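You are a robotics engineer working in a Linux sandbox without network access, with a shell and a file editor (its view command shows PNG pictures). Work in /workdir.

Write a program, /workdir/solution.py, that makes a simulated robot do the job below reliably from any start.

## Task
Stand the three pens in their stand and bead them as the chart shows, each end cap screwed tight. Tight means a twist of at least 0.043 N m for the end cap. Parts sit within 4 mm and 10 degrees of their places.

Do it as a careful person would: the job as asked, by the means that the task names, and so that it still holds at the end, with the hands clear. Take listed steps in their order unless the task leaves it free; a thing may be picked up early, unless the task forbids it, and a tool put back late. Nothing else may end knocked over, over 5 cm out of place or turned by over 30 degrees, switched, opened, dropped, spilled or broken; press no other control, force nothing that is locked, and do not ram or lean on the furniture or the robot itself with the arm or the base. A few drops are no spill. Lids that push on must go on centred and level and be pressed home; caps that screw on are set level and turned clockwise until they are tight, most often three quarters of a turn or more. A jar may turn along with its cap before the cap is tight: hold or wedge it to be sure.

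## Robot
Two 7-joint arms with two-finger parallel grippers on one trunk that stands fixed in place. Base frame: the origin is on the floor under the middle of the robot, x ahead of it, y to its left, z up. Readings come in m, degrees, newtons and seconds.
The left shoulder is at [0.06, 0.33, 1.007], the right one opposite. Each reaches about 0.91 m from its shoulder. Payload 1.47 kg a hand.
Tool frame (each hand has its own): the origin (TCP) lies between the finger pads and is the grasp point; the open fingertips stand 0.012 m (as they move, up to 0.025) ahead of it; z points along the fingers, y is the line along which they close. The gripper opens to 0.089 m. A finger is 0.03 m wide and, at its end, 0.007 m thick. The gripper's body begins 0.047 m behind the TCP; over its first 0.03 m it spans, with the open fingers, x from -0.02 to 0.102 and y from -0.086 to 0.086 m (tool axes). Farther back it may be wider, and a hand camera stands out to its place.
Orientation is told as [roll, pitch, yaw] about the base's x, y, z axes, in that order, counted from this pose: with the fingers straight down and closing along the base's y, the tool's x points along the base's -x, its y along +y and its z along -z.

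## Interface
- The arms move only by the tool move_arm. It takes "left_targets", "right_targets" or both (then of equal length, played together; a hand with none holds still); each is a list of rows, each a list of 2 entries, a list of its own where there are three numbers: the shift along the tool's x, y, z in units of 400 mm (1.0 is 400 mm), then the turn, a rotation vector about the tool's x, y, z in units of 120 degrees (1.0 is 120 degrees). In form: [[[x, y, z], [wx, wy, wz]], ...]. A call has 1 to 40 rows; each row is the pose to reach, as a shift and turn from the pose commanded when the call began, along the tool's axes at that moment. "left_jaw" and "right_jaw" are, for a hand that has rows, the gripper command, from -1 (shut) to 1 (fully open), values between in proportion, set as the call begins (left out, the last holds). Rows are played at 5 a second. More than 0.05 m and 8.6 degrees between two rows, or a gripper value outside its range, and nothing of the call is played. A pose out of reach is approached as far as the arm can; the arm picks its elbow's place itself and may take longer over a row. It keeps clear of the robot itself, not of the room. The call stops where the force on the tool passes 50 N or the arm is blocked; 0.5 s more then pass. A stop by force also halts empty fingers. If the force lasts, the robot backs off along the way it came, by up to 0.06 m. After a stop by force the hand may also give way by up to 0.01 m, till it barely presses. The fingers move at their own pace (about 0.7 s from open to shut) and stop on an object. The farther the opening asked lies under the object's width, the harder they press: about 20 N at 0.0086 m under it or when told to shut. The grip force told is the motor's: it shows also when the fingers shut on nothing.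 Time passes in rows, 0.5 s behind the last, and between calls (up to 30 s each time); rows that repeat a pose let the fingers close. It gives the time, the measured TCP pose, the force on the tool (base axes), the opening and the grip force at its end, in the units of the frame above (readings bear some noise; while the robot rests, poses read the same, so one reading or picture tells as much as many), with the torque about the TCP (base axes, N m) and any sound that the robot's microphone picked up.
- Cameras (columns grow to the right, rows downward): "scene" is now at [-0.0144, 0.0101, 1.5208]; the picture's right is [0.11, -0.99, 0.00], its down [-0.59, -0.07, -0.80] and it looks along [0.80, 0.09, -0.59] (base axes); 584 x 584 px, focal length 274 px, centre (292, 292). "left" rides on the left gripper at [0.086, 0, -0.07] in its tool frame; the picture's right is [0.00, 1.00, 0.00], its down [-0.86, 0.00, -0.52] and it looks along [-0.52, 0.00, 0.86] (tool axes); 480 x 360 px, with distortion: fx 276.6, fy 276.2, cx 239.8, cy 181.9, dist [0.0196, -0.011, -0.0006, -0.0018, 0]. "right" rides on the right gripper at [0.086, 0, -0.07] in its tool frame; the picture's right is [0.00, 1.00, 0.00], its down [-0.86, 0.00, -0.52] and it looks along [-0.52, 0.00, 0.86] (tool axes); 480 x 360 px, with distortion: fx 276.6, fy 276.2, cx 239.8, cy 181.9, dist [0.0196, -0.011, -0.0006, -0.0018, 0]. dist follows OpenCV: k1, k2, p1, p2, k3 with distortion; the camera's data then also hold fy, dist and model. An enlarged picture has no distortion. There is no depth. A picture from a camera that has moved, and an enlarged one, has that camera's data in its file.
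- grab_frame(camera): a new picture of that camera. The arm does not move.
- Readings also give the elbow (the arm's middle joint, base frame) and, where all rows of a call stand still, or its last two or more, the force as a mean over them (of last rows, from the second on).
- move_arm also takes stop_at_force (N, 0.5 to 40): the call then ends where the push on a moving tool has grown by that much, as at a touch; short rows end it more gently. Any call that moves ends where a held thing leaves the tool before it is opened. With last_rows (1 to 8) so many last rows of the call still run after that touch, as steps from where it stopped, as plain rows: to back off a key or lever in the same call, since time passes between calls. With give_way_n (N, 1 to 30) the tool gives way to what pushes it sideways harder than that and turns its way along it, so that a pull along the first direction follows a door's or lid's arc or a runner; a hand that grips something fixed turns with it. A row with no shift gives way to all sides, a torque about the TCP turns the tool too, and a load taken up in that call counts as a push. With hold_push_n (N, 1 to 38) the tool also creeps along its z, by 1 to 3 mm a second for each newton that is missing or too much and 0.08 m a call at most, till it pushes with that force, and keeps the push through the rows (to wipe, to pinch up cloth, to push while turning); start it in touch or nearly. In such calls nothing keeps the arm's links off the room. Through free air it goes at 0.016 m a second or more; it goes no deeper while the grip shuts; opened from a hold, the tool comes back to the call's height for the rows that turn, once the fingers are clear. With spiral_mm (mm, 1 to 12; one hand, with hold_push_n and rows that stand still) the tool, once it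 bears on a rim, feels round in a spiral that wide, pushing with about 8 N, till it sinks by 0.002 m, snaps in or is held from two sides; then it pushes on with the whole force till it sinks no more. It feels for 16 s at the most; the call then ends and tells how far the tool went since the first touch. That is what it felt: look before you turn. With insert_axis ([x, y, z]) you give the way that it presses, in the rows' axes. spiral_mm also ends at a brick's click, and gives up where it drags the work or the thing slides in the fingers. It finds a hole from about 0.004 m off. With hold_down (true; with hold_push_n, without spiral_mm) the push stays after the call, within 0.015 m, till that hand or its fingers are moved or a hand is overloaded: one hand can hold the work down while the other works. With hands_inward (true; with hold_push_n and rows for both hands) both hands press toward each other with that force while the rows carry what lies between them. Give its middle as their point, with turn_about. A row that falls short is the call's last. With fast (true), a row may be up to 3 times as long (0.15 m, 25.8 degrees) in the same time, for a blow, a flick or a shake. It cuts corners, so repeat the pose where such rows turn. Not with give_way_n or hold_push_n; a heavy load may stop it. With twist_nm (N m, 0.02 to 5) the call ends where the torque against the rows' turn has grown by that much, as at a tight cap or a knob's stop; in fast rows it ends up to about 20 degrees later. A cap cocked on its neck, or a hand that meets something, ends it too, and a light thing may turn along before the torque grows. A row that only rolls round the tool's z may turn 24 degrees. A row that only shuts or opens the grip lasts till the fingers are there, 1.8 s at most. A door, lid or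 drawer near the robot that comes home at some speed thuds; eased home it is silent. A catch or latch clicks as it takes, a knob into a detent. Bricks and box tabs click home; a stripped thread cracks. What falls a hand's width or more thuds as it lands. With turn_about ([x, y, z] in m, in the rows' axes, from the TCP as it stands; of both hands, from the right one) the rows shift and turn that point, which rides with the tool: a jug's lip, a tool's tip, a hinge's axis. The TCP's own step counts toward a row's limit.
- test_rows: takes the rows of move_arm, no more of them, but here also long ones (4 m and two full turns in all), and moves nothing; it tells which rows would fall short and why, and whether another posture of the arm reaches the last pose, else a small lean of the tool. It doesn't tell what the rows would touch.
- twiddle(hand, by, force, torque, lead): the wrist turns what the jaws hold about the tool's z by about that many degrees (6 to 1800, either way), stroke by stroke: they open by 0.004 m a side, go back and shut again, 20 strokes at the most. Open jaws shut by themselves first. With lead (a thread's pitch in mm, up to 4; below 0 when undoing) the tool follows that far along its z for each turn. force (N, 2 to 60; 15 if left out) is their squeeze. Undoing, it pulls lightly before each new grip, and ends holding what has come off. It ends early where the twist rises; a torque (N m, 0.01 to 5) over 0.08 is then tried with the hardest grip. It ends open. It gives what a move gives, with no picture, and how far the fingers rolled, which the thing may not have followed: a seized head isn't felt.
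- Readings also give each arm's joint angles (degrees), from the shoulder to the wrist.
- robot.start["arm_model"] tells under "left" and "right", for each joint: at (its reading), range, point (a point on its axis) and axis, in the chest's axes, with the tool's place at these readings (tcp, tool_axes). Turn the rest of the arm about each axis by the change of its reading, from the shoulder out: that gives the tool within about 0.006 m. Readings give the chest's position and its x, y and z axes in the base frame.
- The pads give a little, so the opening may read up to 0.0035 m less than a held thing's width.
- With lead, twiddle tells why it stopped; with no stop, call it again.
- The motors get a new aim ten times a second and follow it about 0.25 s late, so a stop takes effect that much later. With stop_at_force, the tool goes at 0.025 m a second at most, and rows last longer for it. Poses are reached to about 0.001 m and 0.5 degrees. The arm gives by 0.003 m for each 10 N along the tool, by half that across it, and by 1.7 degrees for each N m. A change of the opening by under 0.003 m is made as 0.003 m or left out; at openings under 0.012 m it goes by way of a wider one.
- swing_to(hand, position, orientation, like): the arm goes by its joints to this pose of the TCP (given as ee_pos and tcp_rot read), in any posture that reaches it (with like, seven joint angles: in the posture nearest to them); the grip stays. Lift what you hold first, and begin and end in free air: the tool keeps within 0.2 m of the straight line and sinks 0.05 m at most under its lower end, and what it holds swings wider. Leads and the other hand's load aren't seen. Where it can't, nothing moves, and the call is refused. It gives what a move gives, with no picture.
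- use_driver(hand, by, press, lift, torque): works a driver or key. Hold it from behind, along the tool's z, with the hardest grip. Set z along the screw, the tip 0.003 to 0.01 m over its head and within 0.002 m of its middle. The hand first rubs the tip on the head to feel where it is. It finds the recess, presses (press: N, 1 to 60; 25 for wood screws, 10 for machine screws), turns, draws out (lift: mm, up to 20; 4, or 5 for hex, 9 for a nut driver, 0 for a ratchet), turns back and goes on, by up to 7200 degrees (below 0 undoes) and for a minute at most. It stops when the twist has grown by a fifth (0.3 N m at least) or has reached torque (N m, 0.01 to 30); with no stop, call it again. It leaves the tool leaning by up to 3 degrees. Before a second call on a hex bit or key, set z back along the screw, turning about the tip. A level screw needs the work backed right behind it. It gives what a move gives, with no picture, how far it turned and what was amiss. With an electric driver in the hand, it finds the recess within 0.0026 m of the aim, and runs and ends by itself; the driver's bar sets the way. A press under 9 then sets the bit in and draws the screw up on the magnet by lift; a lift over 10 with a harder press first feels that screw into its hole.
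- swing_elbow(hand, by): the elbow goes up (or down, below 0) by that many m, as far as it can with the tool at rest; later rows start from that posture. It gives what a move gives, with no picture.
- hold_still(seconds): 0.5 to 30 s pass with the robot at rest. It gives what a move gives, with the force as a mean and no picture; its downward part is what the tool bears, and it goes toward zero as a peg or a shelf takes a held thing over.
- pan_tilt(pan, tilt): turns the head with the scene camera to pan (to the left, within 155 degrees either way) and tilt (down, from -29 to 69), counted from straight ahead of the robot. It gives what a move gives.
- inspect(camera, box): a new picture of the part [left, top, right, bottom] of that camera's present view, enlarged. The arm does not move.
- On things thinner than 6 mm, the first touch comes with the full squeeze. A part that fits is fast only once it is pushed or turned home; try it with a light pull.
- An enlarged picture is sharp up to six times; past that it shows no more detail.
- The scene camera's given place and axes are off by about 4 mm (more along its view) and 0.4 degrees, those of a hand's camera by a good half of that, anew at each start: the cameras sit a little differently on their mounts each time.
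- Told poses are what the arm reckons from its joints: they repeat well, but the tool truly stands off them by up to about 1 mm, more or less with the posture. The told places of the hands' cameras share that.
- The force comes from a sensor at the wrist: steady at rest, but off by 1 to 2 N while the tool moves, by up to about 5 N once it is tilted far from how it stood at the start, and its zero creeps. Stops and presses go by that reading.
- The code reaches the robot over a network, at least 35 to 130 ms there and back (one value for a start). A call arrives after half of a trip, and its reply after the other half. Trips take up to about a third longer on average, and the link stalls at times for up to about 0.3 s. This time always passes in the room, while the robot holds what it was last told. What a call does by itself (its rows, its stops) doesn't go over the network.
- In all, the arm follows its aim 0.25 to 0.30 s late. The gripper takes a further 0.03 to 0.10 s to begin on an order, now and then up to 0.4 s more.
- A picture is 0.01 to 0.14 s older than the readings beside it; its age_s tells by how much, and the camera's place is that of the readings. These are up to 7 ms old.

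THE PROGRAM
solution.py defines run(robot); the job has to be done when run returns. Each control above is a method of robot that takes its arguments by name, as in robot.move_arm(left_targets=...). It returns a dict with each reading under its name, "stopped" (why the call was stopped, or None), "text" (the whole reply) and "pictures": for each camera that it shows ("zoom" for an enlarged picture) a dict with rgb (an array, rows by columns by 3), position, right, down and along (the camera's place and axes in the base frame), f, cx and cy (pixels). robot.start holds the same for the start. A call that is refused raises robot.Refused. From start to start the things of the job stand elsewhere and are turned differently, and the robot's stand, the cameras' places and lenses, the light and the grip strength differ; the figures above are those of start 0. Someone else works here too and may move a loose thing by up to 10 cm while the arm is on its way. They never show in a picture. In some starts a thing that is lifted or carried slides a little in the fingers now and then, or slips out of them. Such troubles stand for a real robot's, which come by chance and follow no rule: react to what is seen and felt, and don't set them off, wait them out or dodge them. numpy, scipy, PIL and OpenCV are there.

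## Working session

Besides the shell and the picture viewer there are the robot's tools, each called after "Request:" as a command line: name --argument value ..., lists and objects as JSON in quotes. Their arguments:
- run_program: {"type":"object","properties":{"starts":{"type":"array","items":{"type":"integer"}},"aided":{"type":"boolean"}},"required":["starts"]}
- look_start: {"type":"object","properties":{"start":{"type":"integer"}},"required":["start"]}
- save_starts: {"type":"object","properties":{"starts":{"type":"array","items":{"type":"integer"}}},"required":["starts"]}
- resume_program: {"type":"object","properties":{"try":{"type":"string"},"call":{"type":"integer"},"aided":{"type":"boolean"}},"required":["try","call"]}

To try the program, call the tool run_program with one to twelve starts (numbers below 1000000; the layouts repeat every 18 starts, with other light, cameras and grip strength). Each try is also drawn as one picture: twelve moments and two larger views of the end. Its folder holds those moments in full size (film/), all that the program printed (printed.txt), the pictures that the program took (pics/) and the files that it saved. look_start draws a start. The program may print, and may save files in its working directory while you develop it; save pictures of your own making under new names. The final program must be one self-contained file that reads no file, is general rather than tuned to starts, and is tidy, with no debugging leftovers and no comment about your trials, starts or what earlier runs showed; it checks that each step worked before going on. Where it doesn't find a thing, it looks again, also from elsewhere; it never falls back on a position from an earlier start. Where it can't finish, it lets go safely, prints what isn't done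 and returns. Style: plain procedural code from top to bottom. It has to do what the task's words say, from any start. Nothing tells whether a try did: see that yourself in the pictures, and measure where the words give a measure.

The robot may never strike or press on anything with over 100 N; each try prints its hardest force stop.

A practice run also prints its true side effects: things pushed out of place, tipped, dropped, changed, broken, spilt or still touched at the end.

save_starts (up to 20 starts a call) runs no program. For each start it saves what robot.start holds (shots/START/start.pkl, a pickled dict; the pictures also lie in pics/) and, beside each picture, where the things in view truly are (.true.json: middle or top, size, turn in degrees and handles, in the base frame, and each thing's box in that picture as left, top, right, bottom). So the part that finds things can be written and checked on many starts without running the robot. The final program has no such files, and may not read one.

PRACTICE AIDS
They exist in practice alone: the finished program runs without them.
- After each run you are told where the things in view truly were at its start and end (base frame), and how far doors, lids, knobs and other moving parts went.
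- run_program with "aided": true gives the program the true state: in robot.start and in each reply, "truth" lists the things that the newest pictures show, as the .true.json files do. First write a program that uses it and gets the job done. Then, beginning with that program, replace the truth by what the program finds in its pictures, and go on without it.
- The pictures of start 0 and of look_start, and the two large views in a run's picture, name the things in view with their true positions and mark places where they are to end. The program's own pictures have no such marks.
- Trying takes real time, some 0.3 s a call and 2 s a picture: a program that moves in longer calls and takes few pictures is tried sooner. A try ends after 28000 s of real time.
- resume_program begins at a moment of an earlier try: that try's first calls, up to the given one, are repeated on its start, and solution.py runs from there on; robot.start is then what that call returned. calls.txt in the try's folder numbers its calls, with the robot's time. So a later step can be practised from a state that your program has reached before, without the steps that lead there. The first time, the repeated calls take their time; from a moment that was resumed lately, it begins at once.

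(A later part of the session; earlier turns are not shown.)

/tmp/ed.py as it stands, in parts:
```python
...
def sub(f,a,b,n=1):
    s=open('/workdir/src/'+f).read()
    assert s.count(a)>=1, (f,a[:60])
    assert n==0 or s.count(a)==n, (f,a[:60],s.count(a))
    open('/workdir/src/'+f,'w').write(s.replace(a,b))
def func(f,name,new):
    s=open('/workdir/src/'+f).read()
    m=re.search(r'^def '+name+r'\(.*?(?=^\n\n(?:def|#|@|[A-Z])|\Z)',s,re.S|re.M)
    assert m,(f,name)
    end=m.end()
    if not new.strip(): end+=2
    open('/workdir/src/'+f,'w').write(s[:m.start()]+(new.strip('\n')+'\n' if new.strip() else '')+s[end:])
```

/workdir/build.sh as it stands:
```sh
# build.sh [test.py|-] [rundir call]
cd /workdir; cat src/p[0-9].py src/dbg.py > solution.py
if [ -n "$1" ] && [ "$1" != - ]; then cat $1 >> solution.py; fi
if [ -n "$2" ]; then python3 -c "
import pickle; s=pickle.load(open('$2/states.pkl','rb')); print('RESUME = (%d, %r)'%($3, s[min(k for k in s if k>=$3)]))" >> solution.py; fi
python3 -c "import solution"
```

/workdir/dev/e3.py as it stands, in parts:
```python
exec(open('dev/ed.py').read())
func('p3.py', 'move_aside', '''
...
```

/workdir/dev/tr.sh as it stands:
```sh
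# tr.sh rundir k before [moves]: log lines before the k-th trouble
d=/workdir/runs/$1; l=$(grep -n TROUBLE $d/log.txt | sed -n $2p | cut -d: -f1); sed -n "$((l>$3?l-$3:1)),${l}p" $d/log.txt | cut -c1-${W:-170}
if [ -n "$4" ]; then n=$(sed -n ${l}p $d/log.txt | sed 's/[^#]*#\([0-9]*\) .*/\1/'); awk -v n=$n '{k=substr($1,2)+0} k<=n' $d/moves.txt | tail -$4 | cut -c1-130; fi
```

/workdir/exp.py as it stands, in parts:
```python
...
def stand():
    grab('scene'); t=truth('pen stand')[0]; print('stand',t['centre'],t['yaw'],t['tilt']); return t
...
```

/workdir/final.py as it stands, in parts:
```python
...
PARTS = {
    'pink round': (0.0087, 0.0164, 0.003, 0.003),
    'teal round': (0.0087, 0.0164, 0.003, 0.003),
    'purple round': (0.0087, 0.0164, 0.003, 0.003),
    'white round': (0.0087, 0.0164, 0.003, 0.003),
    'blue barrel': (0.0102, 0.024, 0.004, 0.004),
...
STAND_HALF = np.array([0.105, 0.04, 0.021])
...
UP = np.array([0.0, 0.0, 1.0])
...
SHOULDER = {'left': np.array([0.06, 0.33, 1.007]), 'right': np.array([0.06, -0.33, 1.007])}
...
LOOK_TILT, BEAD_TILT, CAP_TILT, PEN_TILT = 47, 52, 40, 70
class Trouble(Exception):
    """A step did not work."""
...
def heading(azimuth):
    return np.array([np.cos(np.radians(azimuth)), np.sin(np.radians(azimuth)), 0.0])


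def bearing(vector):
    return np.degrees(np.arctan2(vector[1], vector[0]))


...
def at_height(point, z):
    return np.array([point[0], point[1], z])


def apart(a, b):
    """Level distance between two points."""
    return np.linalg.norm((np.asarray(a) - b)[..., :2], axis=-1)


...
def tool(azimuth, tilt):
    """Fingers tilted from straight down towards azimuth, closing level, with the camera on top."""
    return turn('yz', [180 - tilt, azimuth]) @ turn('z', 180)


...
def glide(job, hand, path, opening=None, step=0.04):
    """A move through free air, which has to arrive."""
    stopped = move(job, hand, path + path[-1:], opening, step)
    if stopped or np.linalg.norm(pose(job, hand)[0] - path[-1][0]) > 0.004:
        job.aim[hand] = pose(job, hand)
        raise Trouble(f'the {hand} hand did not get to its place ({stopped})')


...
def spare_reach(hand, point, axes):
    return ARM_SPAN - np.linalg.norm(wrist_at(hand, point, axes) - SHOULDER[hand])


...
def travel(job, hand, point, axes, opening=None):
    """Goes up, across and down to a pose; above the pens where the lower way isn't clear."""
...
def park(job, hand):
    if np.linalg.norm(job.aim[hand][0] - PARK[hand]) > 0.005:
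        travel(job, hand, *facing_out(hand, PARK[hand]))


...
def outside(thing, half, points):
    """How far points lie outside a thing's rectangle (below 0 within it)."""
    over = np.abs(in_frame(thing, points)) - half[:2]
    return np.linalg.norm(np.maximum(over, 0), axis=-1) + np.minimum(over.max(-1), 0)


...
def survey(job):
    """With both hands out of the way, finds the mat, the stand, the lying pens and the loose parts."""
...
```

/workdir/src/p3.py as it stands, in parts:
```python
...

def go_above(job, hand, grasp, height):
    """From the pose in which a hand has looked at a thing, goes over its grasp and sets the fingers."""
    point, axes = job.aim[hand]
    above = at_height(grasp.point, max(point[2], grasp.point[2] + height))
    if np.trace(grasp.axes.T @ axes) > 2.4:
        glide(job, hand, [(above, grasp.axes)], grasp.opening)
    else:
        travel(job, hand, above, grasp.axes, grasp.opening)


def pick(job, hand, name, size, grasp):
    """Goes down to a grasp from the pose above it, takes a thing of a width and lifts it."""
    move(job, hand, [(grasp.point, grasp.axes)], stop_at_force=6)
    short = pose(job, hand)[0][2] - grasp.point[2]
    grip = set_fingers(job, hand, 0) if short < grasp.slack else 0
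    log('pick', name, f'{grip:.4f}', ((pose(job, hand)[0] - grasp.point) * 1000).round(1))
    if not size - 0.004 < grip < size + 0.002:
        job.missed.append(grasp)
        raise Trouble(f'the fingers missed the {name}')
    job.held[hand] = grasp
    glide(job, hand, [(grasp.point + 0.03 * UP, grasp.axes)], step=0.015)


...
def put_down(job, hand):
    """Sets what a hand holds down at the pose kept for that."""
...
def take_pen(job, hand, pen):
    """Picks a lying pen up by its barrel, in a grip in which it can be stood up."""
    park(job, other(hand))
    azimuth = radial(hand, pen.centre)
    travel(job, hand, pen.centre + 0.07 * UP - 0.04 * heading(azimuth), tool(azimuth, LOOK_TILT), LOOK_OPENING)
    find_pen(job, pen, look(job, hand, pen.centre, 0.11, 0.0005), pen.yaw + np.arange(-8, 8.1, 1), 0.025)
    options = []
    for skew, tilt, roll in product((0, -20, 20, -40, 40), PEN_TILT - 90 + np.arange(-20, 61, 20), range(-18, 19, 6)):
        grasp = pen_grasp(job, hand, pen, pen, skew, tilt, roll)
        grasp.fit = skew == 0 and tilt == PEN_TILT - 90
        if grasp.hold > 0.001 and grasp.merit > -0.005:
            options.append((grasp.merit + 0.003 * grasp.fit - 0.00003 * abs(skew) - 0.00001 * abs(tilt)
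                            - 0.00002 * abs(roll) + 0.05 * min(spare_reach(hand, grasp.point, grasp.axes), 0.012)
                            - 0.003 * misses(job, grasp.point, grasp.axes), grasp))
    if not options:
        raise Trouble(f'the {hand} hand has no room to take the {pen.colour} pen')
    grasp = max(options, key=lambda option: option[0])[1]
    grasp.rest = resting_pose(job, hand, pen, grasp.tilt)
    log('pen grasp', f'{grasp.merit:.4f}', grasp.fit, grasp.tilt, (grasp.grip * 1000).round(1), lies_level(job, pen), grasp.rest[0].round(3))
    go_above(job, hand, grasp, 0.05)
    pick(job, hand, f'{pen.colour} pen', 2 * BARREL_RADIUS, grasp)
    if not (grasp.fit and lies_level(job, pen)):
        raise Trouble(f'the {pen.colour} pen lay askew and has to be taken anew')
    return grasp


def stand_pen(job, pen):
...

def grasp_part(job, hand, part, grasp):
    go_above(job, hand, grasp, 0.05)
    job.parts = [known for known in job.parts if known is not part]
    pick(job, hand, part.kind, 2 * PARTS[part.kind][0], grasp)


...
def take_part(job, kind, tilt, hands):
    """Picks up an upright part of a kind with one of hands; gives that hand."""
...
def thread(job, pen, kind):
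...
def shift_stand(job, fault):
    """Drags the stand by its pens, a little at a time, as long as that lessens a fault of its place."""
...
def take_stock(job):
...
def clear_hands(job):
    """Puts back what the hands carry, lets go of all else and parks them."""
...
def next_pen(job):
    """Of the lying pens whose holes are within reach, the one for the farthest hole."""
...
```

```bash
cd /workdir; sh dev/tr.sh 044_start117 1 4 6; sh dev/tr.sh 044_start117 2 3 4; ls runs/044_start117; tail -5 runs/044_start117/calls.txt | cut -c1-300
```

```text
1356 #921 parts white cube [ 793. -600.  748.] 0.49; end cap [665. -42. 758.] 0.44; white cube [ 820. -610.  748.] 0.44; yellow cube [ 835. -535.  748.] 0.34; white cube 
1366 #926 examine right end cap [end cap [664.5 -42. ] y0.0 t0 s0.72 c0.81] [-1.  -0.5] 0.38
1366 #926 relay 0.0022 80 -8 -10 2 [ 2.6 -0.  -3.2] [ 0.604 -0.24   0.75 ]
1374 #930 TROUBLE the right hand did not get to its place (None)
#923 1363 swing right [ 0.658 -0.045  0.978] q[ 24  16   1 118  -3  -1   2] e[ 0.18 -0.27  1.27] F[0.6, 0.2, -0.4] w0.0325
#924 1365 move_ right [ 0.658 -0.045  0.978] q[ 24  16   1 118  -3  -1   2] e[ 0.18 -0.27  1.27] F[0.7, 0.2, -0.1] w0.0504
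#927 1369 swing right [ 0.658 -0.045  1.008] q[ 24  13   2 117  -2   4   2] e[ 0.17 -0.28  1.28] F[0.8, -0.5, 0.0] w0.0504
#928 1370 swing right [ 0.657 -0.049  1.009] q[ 23  13   2 117  -2   3   1] e[ 0.16 -0.28  1.28] F[0.6, 0.3, 0.1] w0.0504
#929 1371 swing right [ 0.656 -0.048  0.978] q[ 24  15   2 119  -2  -1   2] e[ 0.18 -0.28  1.28] F[1.0, 0.4, -0.2] w0.0504
#930 1374 move_ right [ 0.656 -0.032  0.972] q[ 27  60   7  23 -13 102 -50] e[ 0.31 -0.2   1.11] F[1.1, -0.2, 0.1] w0.0224
1382 #943 parts white cube [ 821. -613.  748.] 0.47; end cap [665. -41. 758.] 0.46; white cube [ 794. -601.  748.] 0.46; yellow cube [ 836. -535.  748.] 0.34; white cube 
1392 #948 examine right end cap [end cap [664.2 -42.4] y0.0 t0 s0.72 c0.81] [-0.5 -1.3] 0.38
1392 #948 relay 0.0018 80 -8 -10 2 [ 2.6 -0.  -3.2] [ 0.604 -0.24   0.75 ]
1401 #952 TROUBLE the right hand did not get to its place (None)
#949 1396 swing right [ 0.657 -0.045  1.008] q[ 25  13   0 117  -1   3   1] e[ 0.17 -0.28  1.28] F[0.7, 0.3, -0.5] w0.0504
#950 1396 swing right [ 0.656 -0.048  1.008] q[ 24  12   1 117  -1   3   0] e[ 0.16 -0.28  1.28] F[0.4, 0.8, -0.8] w0.0504
#951 1397 swing right [ 0.656 -0.048  0.978] q[ 25  15   0 119  -2  -1   2] e[ 0.18 -0.28  1.28] F[0.8, 0.8, -0.4] w0.0504
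#952 1401 move_ right [ 0.656 -0.032  0.972] q[ 28  62   5  21 -11 103 -51] e[ 0.31 -0.19  1.1 ] F[1.0, 0.2, -0.8] w0.0224
calls.txt
film
film.png
kept.pkl
log.txt
moves.txt
pics
printed.txt
solution.py
states.pkl
1019 1485.6 s move_arm
1020 1486.4 s swing_to
1021 1487.8 s swing_to
1022 1489.4 s move_arm
1023 1490.4 s hold_still
```

```bash
cd /workdir; cat > dev/e4.py <<'EOF'
exec(open('dev/ed.py').read())
func('p3.py', 'go_above', '''
def go_above(job, hand, grasp):
    """From the pose in which a hand has looked at a thing, goes over its grasp and sets the fingers."""
    point, axes = job.aim[hand]
    above = at_height(grasp.point, max(point[2], grasp.point[2] + 0.05))
    while spare_reach(hand, above, grasp.axes) < 0.005 and above[2] > grasp.point[2] + 0.06:
        above = above - 0.01 * UP
    if np.trace(grasp.axes.T @ axes) > 2.4:
        glide(job, hand, [(above, grasp.axes)], grasp.opening)
    else:
        travel(job, hand, above, grasp.axes, grasp.opening)
''')
sub('p3.py', '''    """Goes down to a grasp from the pose above it, takes a thing of a width and lifts it."""
''', '''    """Takes a thing of a width by a grasp and lifts it; a grasp that doesn't work is kept in mind."""
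    job.missed.append(grasp)
    go_above(job, hand, grasp)
''')
sub('p3.py', '''        job.missed.append(grasp)
        raise Trouble(f'the fingers missed the {name}')
    job.held[hand] = grasp
''', '''        raise Trouble(f'the fingers missed the {name}')
    job.held[hand] = job.missed.pop()
''')
sub('p3.py', '''    go_above(job, hand, grasp, 0.05)
    pick(job, hand, f'{pen.colour} pen\'''', '''    pick(job, hand, f'{pen.colour} pen\'''')
func('p3.py', 'grasp_part', '''
def grasp_part(job, hand, part, grasp):
    pick(job, hand, part.kind, 2 * PARTS[part.kind][0], grasp)
    job.parts = [known for known in job.parts if known is not part]
''')
EOF
python3 dev/e4.py; python3 dev/final.py; sh build.sh - runs/042_start117 913
```

```text
unused top: set()
unused attrs: set()
1406 lines
```

Request:
resume_program --try "042_start117" --call 913

```text
start 117: the program ran to its end; ended at 1706 s after 203 calls; force stops 0; side effects: none; picture: runs/045_start117/film.png
truly, at the start (base frame, m): pen stand middle [0.803, -0.124, 0.771], turned 173.0 degrees; pink pen middle [0.753, 0.212, 0.771], turned 0.0 degrees; pink round bead middle [0.772, -0.34, 0.758], turned -91.0 degrees; gold spacer bead middle [0.568, 0.181, 0.754], turned -127.0 degrees; white cube bead middle [0.621, -0.383, 0.757], turned -90.0 degrees; gold spacer bead middle [0.623, -0.183, 0.754], turned -130.0 degrees; pink round bead middle [0.576, 0.363, 0.748], turned 72.0 degrees; teal pen middle [0.797, 0.212, 0.771], turned 0.0 degrees; gold spacer bead middle [0.75, -0.224, 0.754], turned -40.0 degrees; teal round bead middle [0.664, 0.142, 0.758], turned -153.0 degrees; yellow cube bead middle [0.673, -0.383, 0.757], turned -90.0 degrees; white round bead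 middle [0.621, -0.273, 0.758], turned -59.0 degrees; gold spacer bead middle [0.75, -0.276, 0.754], turned 35.0 degrees; purple pen middle [0.709, 0.212, 0.771], turned 0.0 degrees; purple round bead middle [0.673, -0.333, 0.758], turned -90.0 degrees; blue barrel bead middle [0.621, -0.333, 0.762], turned -90.0 degrees
truly, at the end (base frame, m): pen stand middle [0.776, -0.125, 0.771], turned 173.0 degrees; pink pen middle [0.843, -0.134, 0.833], turned -74.0 degrees; pink round bead middle [0.846, -0.136, 0.895], turned -39.0 degrees; gold spacer bead middle [0.715, -0.121, 0.899], turned -151.0 degrees; white cube bead middle [0.845, -0.135, 0.871], turned -37.0 degrees; gold spacer bead middle [0.778, -0.121, 0.899], turned -129.0 degrees; pink round bead middle [0.844, -0.134, 0.846], turned -43.0 degrees; teal pen middle [0.777, -0.123, 0.833], turned -52.0 degrees; gold spacer bead middle [0.844, -0.134, 0.859], turned 22.0 degrees; teal round bead middle [0.777, -0.122, 0.855], turned 163.0 degrees; yellow cube bead middle [0.778, -0.121, 0.871], turned -38.0 degrees; white round bead middle [0.778, -0.121, 0.887], turned -20.0 degrees; gold spacer bead middle [0.777, -0.122, 0.842], turned 93.0 degrees; purple pen middle [0.713, -0.119, 0.833], turned -46.0 degrees; purple round bead middle [0.713, -0.119, 0.846], turned -80.0 degrees; blue barrel bead middle [0.714, -0.12, 0.866], turned -80.0 degrees
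The three pens stand beaded, with their end caps tight.
done -0.4241 [(6, True), (6, True), (5, True)]
```

```bash
cd /workdir; cut -c1-150 runs/045_start117/log.txt
```

```text
1356 #921 parts white cube [ 792. -599.  748.] 0.50; white cube [ 820. -610.  748.] 0.47; end cap [665. -41. 758.] 0.47; yellow cube [ 836. -535.  748
1366 #926 examine right end cap [end cap [664.2 -41.9] y0.0 t0 s0.73 c0.80] [-0.5 -0.8] 0.38
1366 #926 relay 0.0023 80 -8 -10 2 [ 2.6 -0.  -3.2] [ 0.604 -0.24   0.75 ]
1381 #932 pick end cap 0.0129 [ 0.2 -0.2  0.5]
1405 #947 examine right end cap [end cap [ 602.2 -239.2] y0.0 t0 s0.54 c1.00] [-1.8  0.8] 0.24
1405 #947 grasp 0.0035 0 [ 4.5  0.  -5.4]
1411 #950 pick end cap 0.0129 [-0.   0.2  0.4]
1426 #960 stand left [ [706.7 -94. ] y-6.5 t0 s0.61 c1.00]
1434 #965 hold left 0.0050 0.0109 -36 None
1434 #965 cap right -14.812311206955592 62.68768879304441
1444 #974 under [ [640.  -86.3] y0.0 t0 s0.73 c0.38]
1444 #974 tip purple 4 [-2.2  0.3 -2. ] 0.46 off 0.1
1444 #975 held 0.78 [0.7 0.5]
1451 #978 lower end cap 0.0064 0.0037 [0.2 0.5] True [1.1, 0.1, 0.1]
1613 #1059 screwed 1569 [77, 78, 78, 78, 77, 78, 77, 77, 77, 78, 77, 77, 78, 78, 78, 78, 77, 78, 73, '|', 78, 3, 7, 3, 1, 1, 6, 2] 28.2
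1618 #1064 top end cap [ [639.7 -87.5] y0.0 t0 s0.54 c0.86]
1628 #1070 drag 0.0741 teal right [ 0.056 -0.021  0.   ]
1645 #1078 examine right white cube [end cap [ 850.1 -158.2] y180.0 t90 s0.23 c1.00] [15.   0.3] 0.02
1653 #1083 stand right [ [704.1 -93.4] y-7.0 t0 s0.54 c1.00]
1663 #1088 hold right 0.0050 0.0109 55 None
1675 #1096 stand right [ [ 763.8 -114.6] y-7.0 t0 s0.50 c1.00]
1675 #1096 drag 0.0136 teal right [ 0.011 -0.01   0.   ]
1680 #1100 stand right [ [ 763.8 -115.3] y-7.0 t0 s0.50 c1.00]
1690 #1105 hold right 0.0050 0.0109 52 None
1701 #1113 stand right [ [ 774.6 -123.7] y-6.5 t0 s0.50 c1.00]
```

```bash
cd /workdir; cat > dev/t_free.py <<'EOF'

def TEST(job):
    global grasps
    take_stock(job); survey(job)
    while not all(pen.standing for pen in job.pens):
        shift_stand(job, out_of_reach); stand_pen(job, next_pen(job))
    shift_stand(job, out_of_reach)
    hand = take_part(job, 'blue barrel', BEAD_TILT, ['right'])
    g = job.held[hand]
    side = min((job.stand.centre + s * 0.061 * heading(job.stand.yaw + 90) for s in (1, -1)), key=lambda p: apart(p, SHOULDER[hand]))
    axes = tool(bearing(job.stand.centre - side), BEAD_TILT)
    g.rest = at_height(side - axes @ g.grip, g.point[2]), axes
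    put_down(job, hand); park(job, hand); survey(job)
    plain = grasps
    grasps = lambda job, hand, part, tilts: plain(job, hand, part, tilts) if outside(job.stand, STAND_HALF, part.centre) > 0.027 else []
    thread(job, job.pens[1], 'blue barrel')
    shift_stand(job, out_of_place); clear_hands(job)
EOF
sh build.sh dev/t_free.py
```

```text
(no output)
```

Request:
run_program --starts '[95,117]'

```text
start 95: the program ran to its end; ended at 366 s after 251 calls; force stops 0; side effects: none; picture: runs/046_start95/film.png
truly, at the start (base frame, m): pen stand middle [0.798, 0.032, 0.771], turned -90.0 degrees; pink pen middle [0.753, 0.312, 0.771], turned 0.0 degrees; pink round bead middle [0.742, -0.303, 0.758], turned 138.0 degrees; gold spacer bead middle [0.646, 0.321, 0.754], turned -29.0 degrees; white cube bead middle [0.621, -0.283, 0.757], turned -90.0 degrees; gold spacer bead middle [0.793, -0.17, 0.754], turned -122.0 degrees; pink round bead middle [0.652, 0.145, 0.758], turned -132.0 degrees; teal pen middle [0.797, 0.312, 0.771], turned 0.0 degrees; gold spacer bead middle [0.628, -0.138, 0.754], turned 132.0 degrees; teal round bead middle [0.629, 0.402, 0.758], turned 165.0 degrees; yellow cube bead middle [0.673, -0.283, 0.757], turned -90.0 degrees; white round bead middle [0.623, -0.096, 0.758], turned 19.0 degrees; gold spacer bead middle [0.754, -0.146, 0.754], turned 46.0 degrees; purple pen middle [0.709, 0.312, 0.771], turned 0.0 degrees; purple round bead middle [0.673, -0.233, 0.758], turned -90.0 degrees; blue barrel bead middle [0.621, -0.233, 0.762], turned -90.0 degrees
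truly, at the end (base frame, m): pen stand middle [0.819, 0.035, 0.771], turned -90.0 degrees; pink pen middle [0.82, 0.1, 0.833], turned -21.0 degrees; pink round bead middle [0.742, -0.303, 0.758], turned 138.0 degrees; gold spacer bead middle [0.646, 0.321, 0.754], turned -29.0 degrees; white cube bead middle [0.621, -0.283, 0.757], turned -90.0 degrees; gold spacer bead middle [0.793, -0.17, 0.754], turned -122.0 degrees; pink round bead middle [0.652, 0.145, 0.758], turned -132.0 degrees; teal pen middle [0.818, 0.036, 0.833], turned -28.0 degrees; gold spacer bead middle [0.628, -0.138, 0.754], turned 132.0 degrees; teal round bead middle [0.629, 0.402, 0.758], turned 165.0 degrees; yellow cube bead middle [0.673, -0.283, 0.757], turned -90.0 degrees; white round bead middle [0.623, -0.096, 0.758], turned 19.0 degrees; gold spacer bead middle [0.754, -0.146, 0.754], turned 46.0 degrees; purple pen middle [0.822, -0.029, 0.833], turned -22.0 degrees; purple round bead middle [0.673, -0.233, 0.758], turned -90.0 degrees; blue barrel bead middle [0.817, 0.036, 0.85], turned -90.0 degrees
done -0.3301 [(0, False), (1, False), (0, False)]

start 117: the program ran to its end; ended at 547 s after 351 calls; force stops 0; side effects: none; picture: runs/046_start117/film.png
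truly, at the start (base frame, m): pen stand middle [0.803, -0.124, 0.771], turned 173.0 degrees; pink pen middle [0.753, 0.212, 0.771], turned 0.0 degrees; pink round bead middle [0.772, -0.34, 0.758], turned -91.0 degrees; gold spacer bead middle [0.568, 0.181, 0.754], turned -127.0 degrees; white cube bead middle [0.621, -0.383, 0.757], turned -90.0 degrees; gold spacer bead middle [0.623, -0.183, 0.754], turned -130.0 degrees; pink round bead middle [0.576, 0.363, 0.748], turned 72.0 degrees; teal pen middle [0.797, 0.212, 0.771], turned 0.0 degrees; gold spacer bead middle [0.75, -0.224, 0.754], turned -40.0 degrees; teal round bead middle [0.664, 0.142, 0.758], turned -153.0 degrees; yellow cube bead middle [0.673, -0.383, 0.757], turned -90.0 degrees; white round bead middle [0.621, -0.273, 0.758], turned -59.0 degrees; gold spacer bead middle [0.75, -0.276, 0.754], turned 35.0 degrees; purple pen middle [0.709, 0.212, 0.771], turned 0.0 degrees; purple round bead middle [0.673, -0.333, 0.758], turned -90.0 degrees; blue barrel bead middle [0.621, -0.333, 0.762], turned -90.0 degrees
truly, at the end (base frame, m): pen stand middle [0.777, -0.124, 0.771], turned 169.0 degrees; pink pen middle [0.841, -0.136, 0.833], turned -82.0 degrees; pink round bead middle [0.772, -0.34, 0.758], turned -91.0 degrees; gold spacer bead middle [0.568, 0.181, 0.754], turned -127.0 degrees; white cube bead middle [0.621, -0.383, 0.757], turned -90.0 degrees; gold spacer bead middle [0.623, -0.183, 0.754], turned -130.0 degrees; pink round bead middle [0.576, 0.363, 0.748], turned 72.0 degrees; teal pen middle [0.776, -0.122, 0.833], turned -57.0 degrees; gold spacer bead middle [0.75, -0.224, 0.754], turned -40.0 degrees; teal round bead middle [0.664, 0.142, 0.758], turned -153.0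 degrees; yellow cube bead middle [0.673, -0.383, 0.757], turned -90.0 degrees; white round bead middle [0.621, -0.273, 0.758], turned -59.0 degrees; gold spacer bead middle [0.75, -0.276, 0.754], turned 35.0 degrees; purple pen middle [0.715, -0.113, 0.833], turned -33.0 degrees; purple round bead middle [0.673, -0.333, 0.758], turned -90.0 degrees; blue barrel bead middle [0.776, -0.121, 0.85], turned -25.0 degrees
done -0.52 [(0, False), (1, False), (0, False)]
```

```bash
cd /workdir; for s in 95 117; do echo == $s; grep -v " pen \| barrel \[ \|insert\| pen grasp\|#.* stand " runs/046_start$s/log.txt | cut -c1-140; done
```

```text
== 95
32 #28 shifts [-1.4 -1.2 -0. ] [ 0.3 -0.1 -1.6] [-1.7 -2.   0. ]
200 #131 grasp 0.0035 0 [ 9.5  0.  -7.4]
206 #134 pick blue barrel 0.0201 [-0.3 -0.2  0.5]
229 #157 parts white round [628. -96. 759.] 0.71; gold spacer [ 798. -170.  755.] 0.69; gold spacer [692. -95. 755.] 0.69; gold spacer [ 759
241 #163 examine left blue barrel [blue barrel [745.5  34.3] y0.0 t0 s0.83 c0.88] [-6.2 -0.3] 0.70
249 #171 examine left blue barrel [blue barrel [745.3  33.5] y0.0 t0 s0.83 c0.89] [-0.2 -0.8] 0.74
249 #171 drag 0.0072 teal left [0.015 0.    0.   ]
266 #181 examine right white cube [end cap [838.8 -64.5] y330.0 t90 s0.38 c0.84] [-1.5 16.5] 0.10
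288 #194 hold left 0.0050 0.0106 -22 None
304 #206 examine left blue barrel [blue barrel [745.   34.3] y0.0 t0 s0.80 c0.91] [-0.2  0.8] 0.76
304 #206 relay 0.0034 -20 40 40 0 [11.5  0.  -6. ] [0.61 0.04 0.75]
310 #209 pick blue barrel 0.0201 [0.4 0.8 1.1]
329 #223 examine left blue barrel [blue barrel [610.  40.] y0.0 t0 s0.76 c0.93] [0. 0.] 0.71
329 #223 grasp 0.0035 -2 [ 9.5  0.  -7.4]
334 #226 pick blue barrel 0.0201 [-0.2  0.1  1.1]
348 #238 tip teal 0 [-1.5 -1.1  0. ] 0.54 off 1.8
348 #239 held 0.64 [0.4 0.2]
355 #242 lower blue barrel 0.0491 0.0492 [-0.  -0.3] False [0.6, -0.5, 0.4]
== 117
29 #28 shifts [-3.4 -1.4  1.4] [-4.3 -0.6  8.3] [7.3 0.  0. ]
89 #70 drag 0.0964 teal right [-0.056  0.021  0.   ]
103 #80 examine right end cap [end cap [668.2 -52.7] y0.0 t0 s0.61 c1.00] [-0.5 -2. ] 0.25
103 #80 relay 0.0035 20 60 60 0 [ 6.1  0.  -3.5] [0.604 0.06  0.75 ]
112 #83 pick end cap 0.0129 [ 0.1 -0.1  0.4]
132 #98 examine right end cap [end cap [ 636. -152.] y0.0 t0 s0.57 c1.00] [-0.8 -3.8] 0.26
132 #98 relay 0.0035 20 10 10 0 [ 2.7  0.  -6.6] [0.664 0.08  0.75 ]
142 #101 pick end cap 0.0129 [-0.3 -0.3  0.3]
172 #120 hold right 0.0050 0.0109 31 None
184 #128 drag 0.0190 teal right [-0.03  0.    0.  ]
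197 #137 hold right 0.0050 0.0109 29 None
316 #203 grasp 0.0034 -10 [11.3 -0.  -5. ]
322 #206 pick blue barrel 0.0203 [-0.4  0.1  0.5]
365 #236 drag 0.0078 pink right [-0.023  0.019  0.   ]
382 #246 hold right 0.0050 0.0109 53 None
400 #258 relay 0.0033 30 60 60 0 [11.9  0.  -3.4] [0.604 0.12  0.75 ]
408 #261 pick blue barrel 0.0203 [-0.3 -0.2 -0. ]
440 #281 examine left blue barrel [blue barrel [603.8 121. ] y0.0 t0 s0.79 c0.90] [-0.2  1. ] 0.90
440 #281 grasp 0.0035 1 [ 9.5  0.  -7.4]
445 #284 pick blue barrel 0.0196 [0.4 0.  0.5]
459 #296 tip teal 0 [-0.9 -1.4 -1. ] 0.48 off 1.6
459 #297 held 0.66 [ 0.7 -0.9]
465 #300 lower blue barrel 0.0324 0.0322 [0.5 0. ] False [0.2, 0.1, 0.6]
470 #305 drag 0.1021 teal right [ 0.056 -0.021  0.   ]
483 #314 examine right white cube [end cap [850.1 -73.4] y180.0 t90 s0.22 c1.00] [ 14.2 -10.7] 0.01
500 #323 hold right 0.0050 0.0109 57 None
512 #331 drag 0.0415 pink right [ 0.034 -0.029  0.   ]
528 #340 hold right 0.0050 0.0109 57 None
```

```bash
cd /workdir; grep -h shifts runs/0{38,42}_start*/log.txt | cut -d' ' -f4- | tr -s ' ' | head -20; sh build.sh; rm -rf src_047; cp -r src src_047
```

```text
[-1.4 -1.1 2.8] [ 2.2 -0. -1.2] [-4. 0.6 0. ]
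[-2.5 -0.4 4.4] [-0.3 -1.6 2.9] [ 6.6 -12. 0. ]
[-0.9 4.2 -2.2] [-2. 1.3 -0.8] [-6.8 -6.7 0. ]
[-1.1 0.2 -0.2] [-3.3 0.1 0.4] [-3.9 4. 0. ]
[-2.8 -1.4 3.3] [-0.5 0.2 0.9] [ 5.3 -1.3 0. ]
[ 1.6 -2.4 -2. ] [-0.5 2.4 0.1] [-6.1 -2.7 0. ]
[-3. -2. 1.2] [ 1.5 0.5 -1.6] [-11.3 -0.6 0. ]
[-0.9 -0.4 -3.2] [ 1.1 -0.7 -2.2] [2.1 9.3 0. ]
[ 1.7 -0.1 -0.3] [-4.6 -0.5 3.6] [ 0. -9.3 0. ]
[-2.2 0.8 1.9] [-4.4 0.2 3.4] [3.9 2. 0. ]
[-3. -0.6 2.3] [-2.2 -1.9 2. ] [-1.3 9.3 0. ]
[-0.2 -0.3 -3.6] [-2.5 -0.7 3. ] [ 5.3 -6.7 0. ]
[-5.7 2.1 3.7] [-1.3 4.3 0.9] [15.3 4.6 0. ]
[-0.5 2.1 0.1] [-0.9 2.2 2.3] [-2.7 6. 0. ]
[0.9 0.1 1. ] [-1.8 -1.7 -1.5] [-5.3 -1.3 0. ]
[-4. -0.4 0.8] [-0.3 1.6 -0.6] [2.7 5.3 0. ]
[-3.2 -1.6 3.6] [-1.3 -2.3 1.7] [8. 5.4 0. ]
[-4.9 -0.4 -0.5] [-0.4 -0.1 -1.1] [ 2.6 12. 0. ]
[-3.3 -1.1 1.4] [-4.1 0.1 8.1] [ 7.3 -0.6 0. ]
[-1. -1.1 -0.2] [ 0.2 -0. -1.6] [-2.7 -2. 0. ]
```

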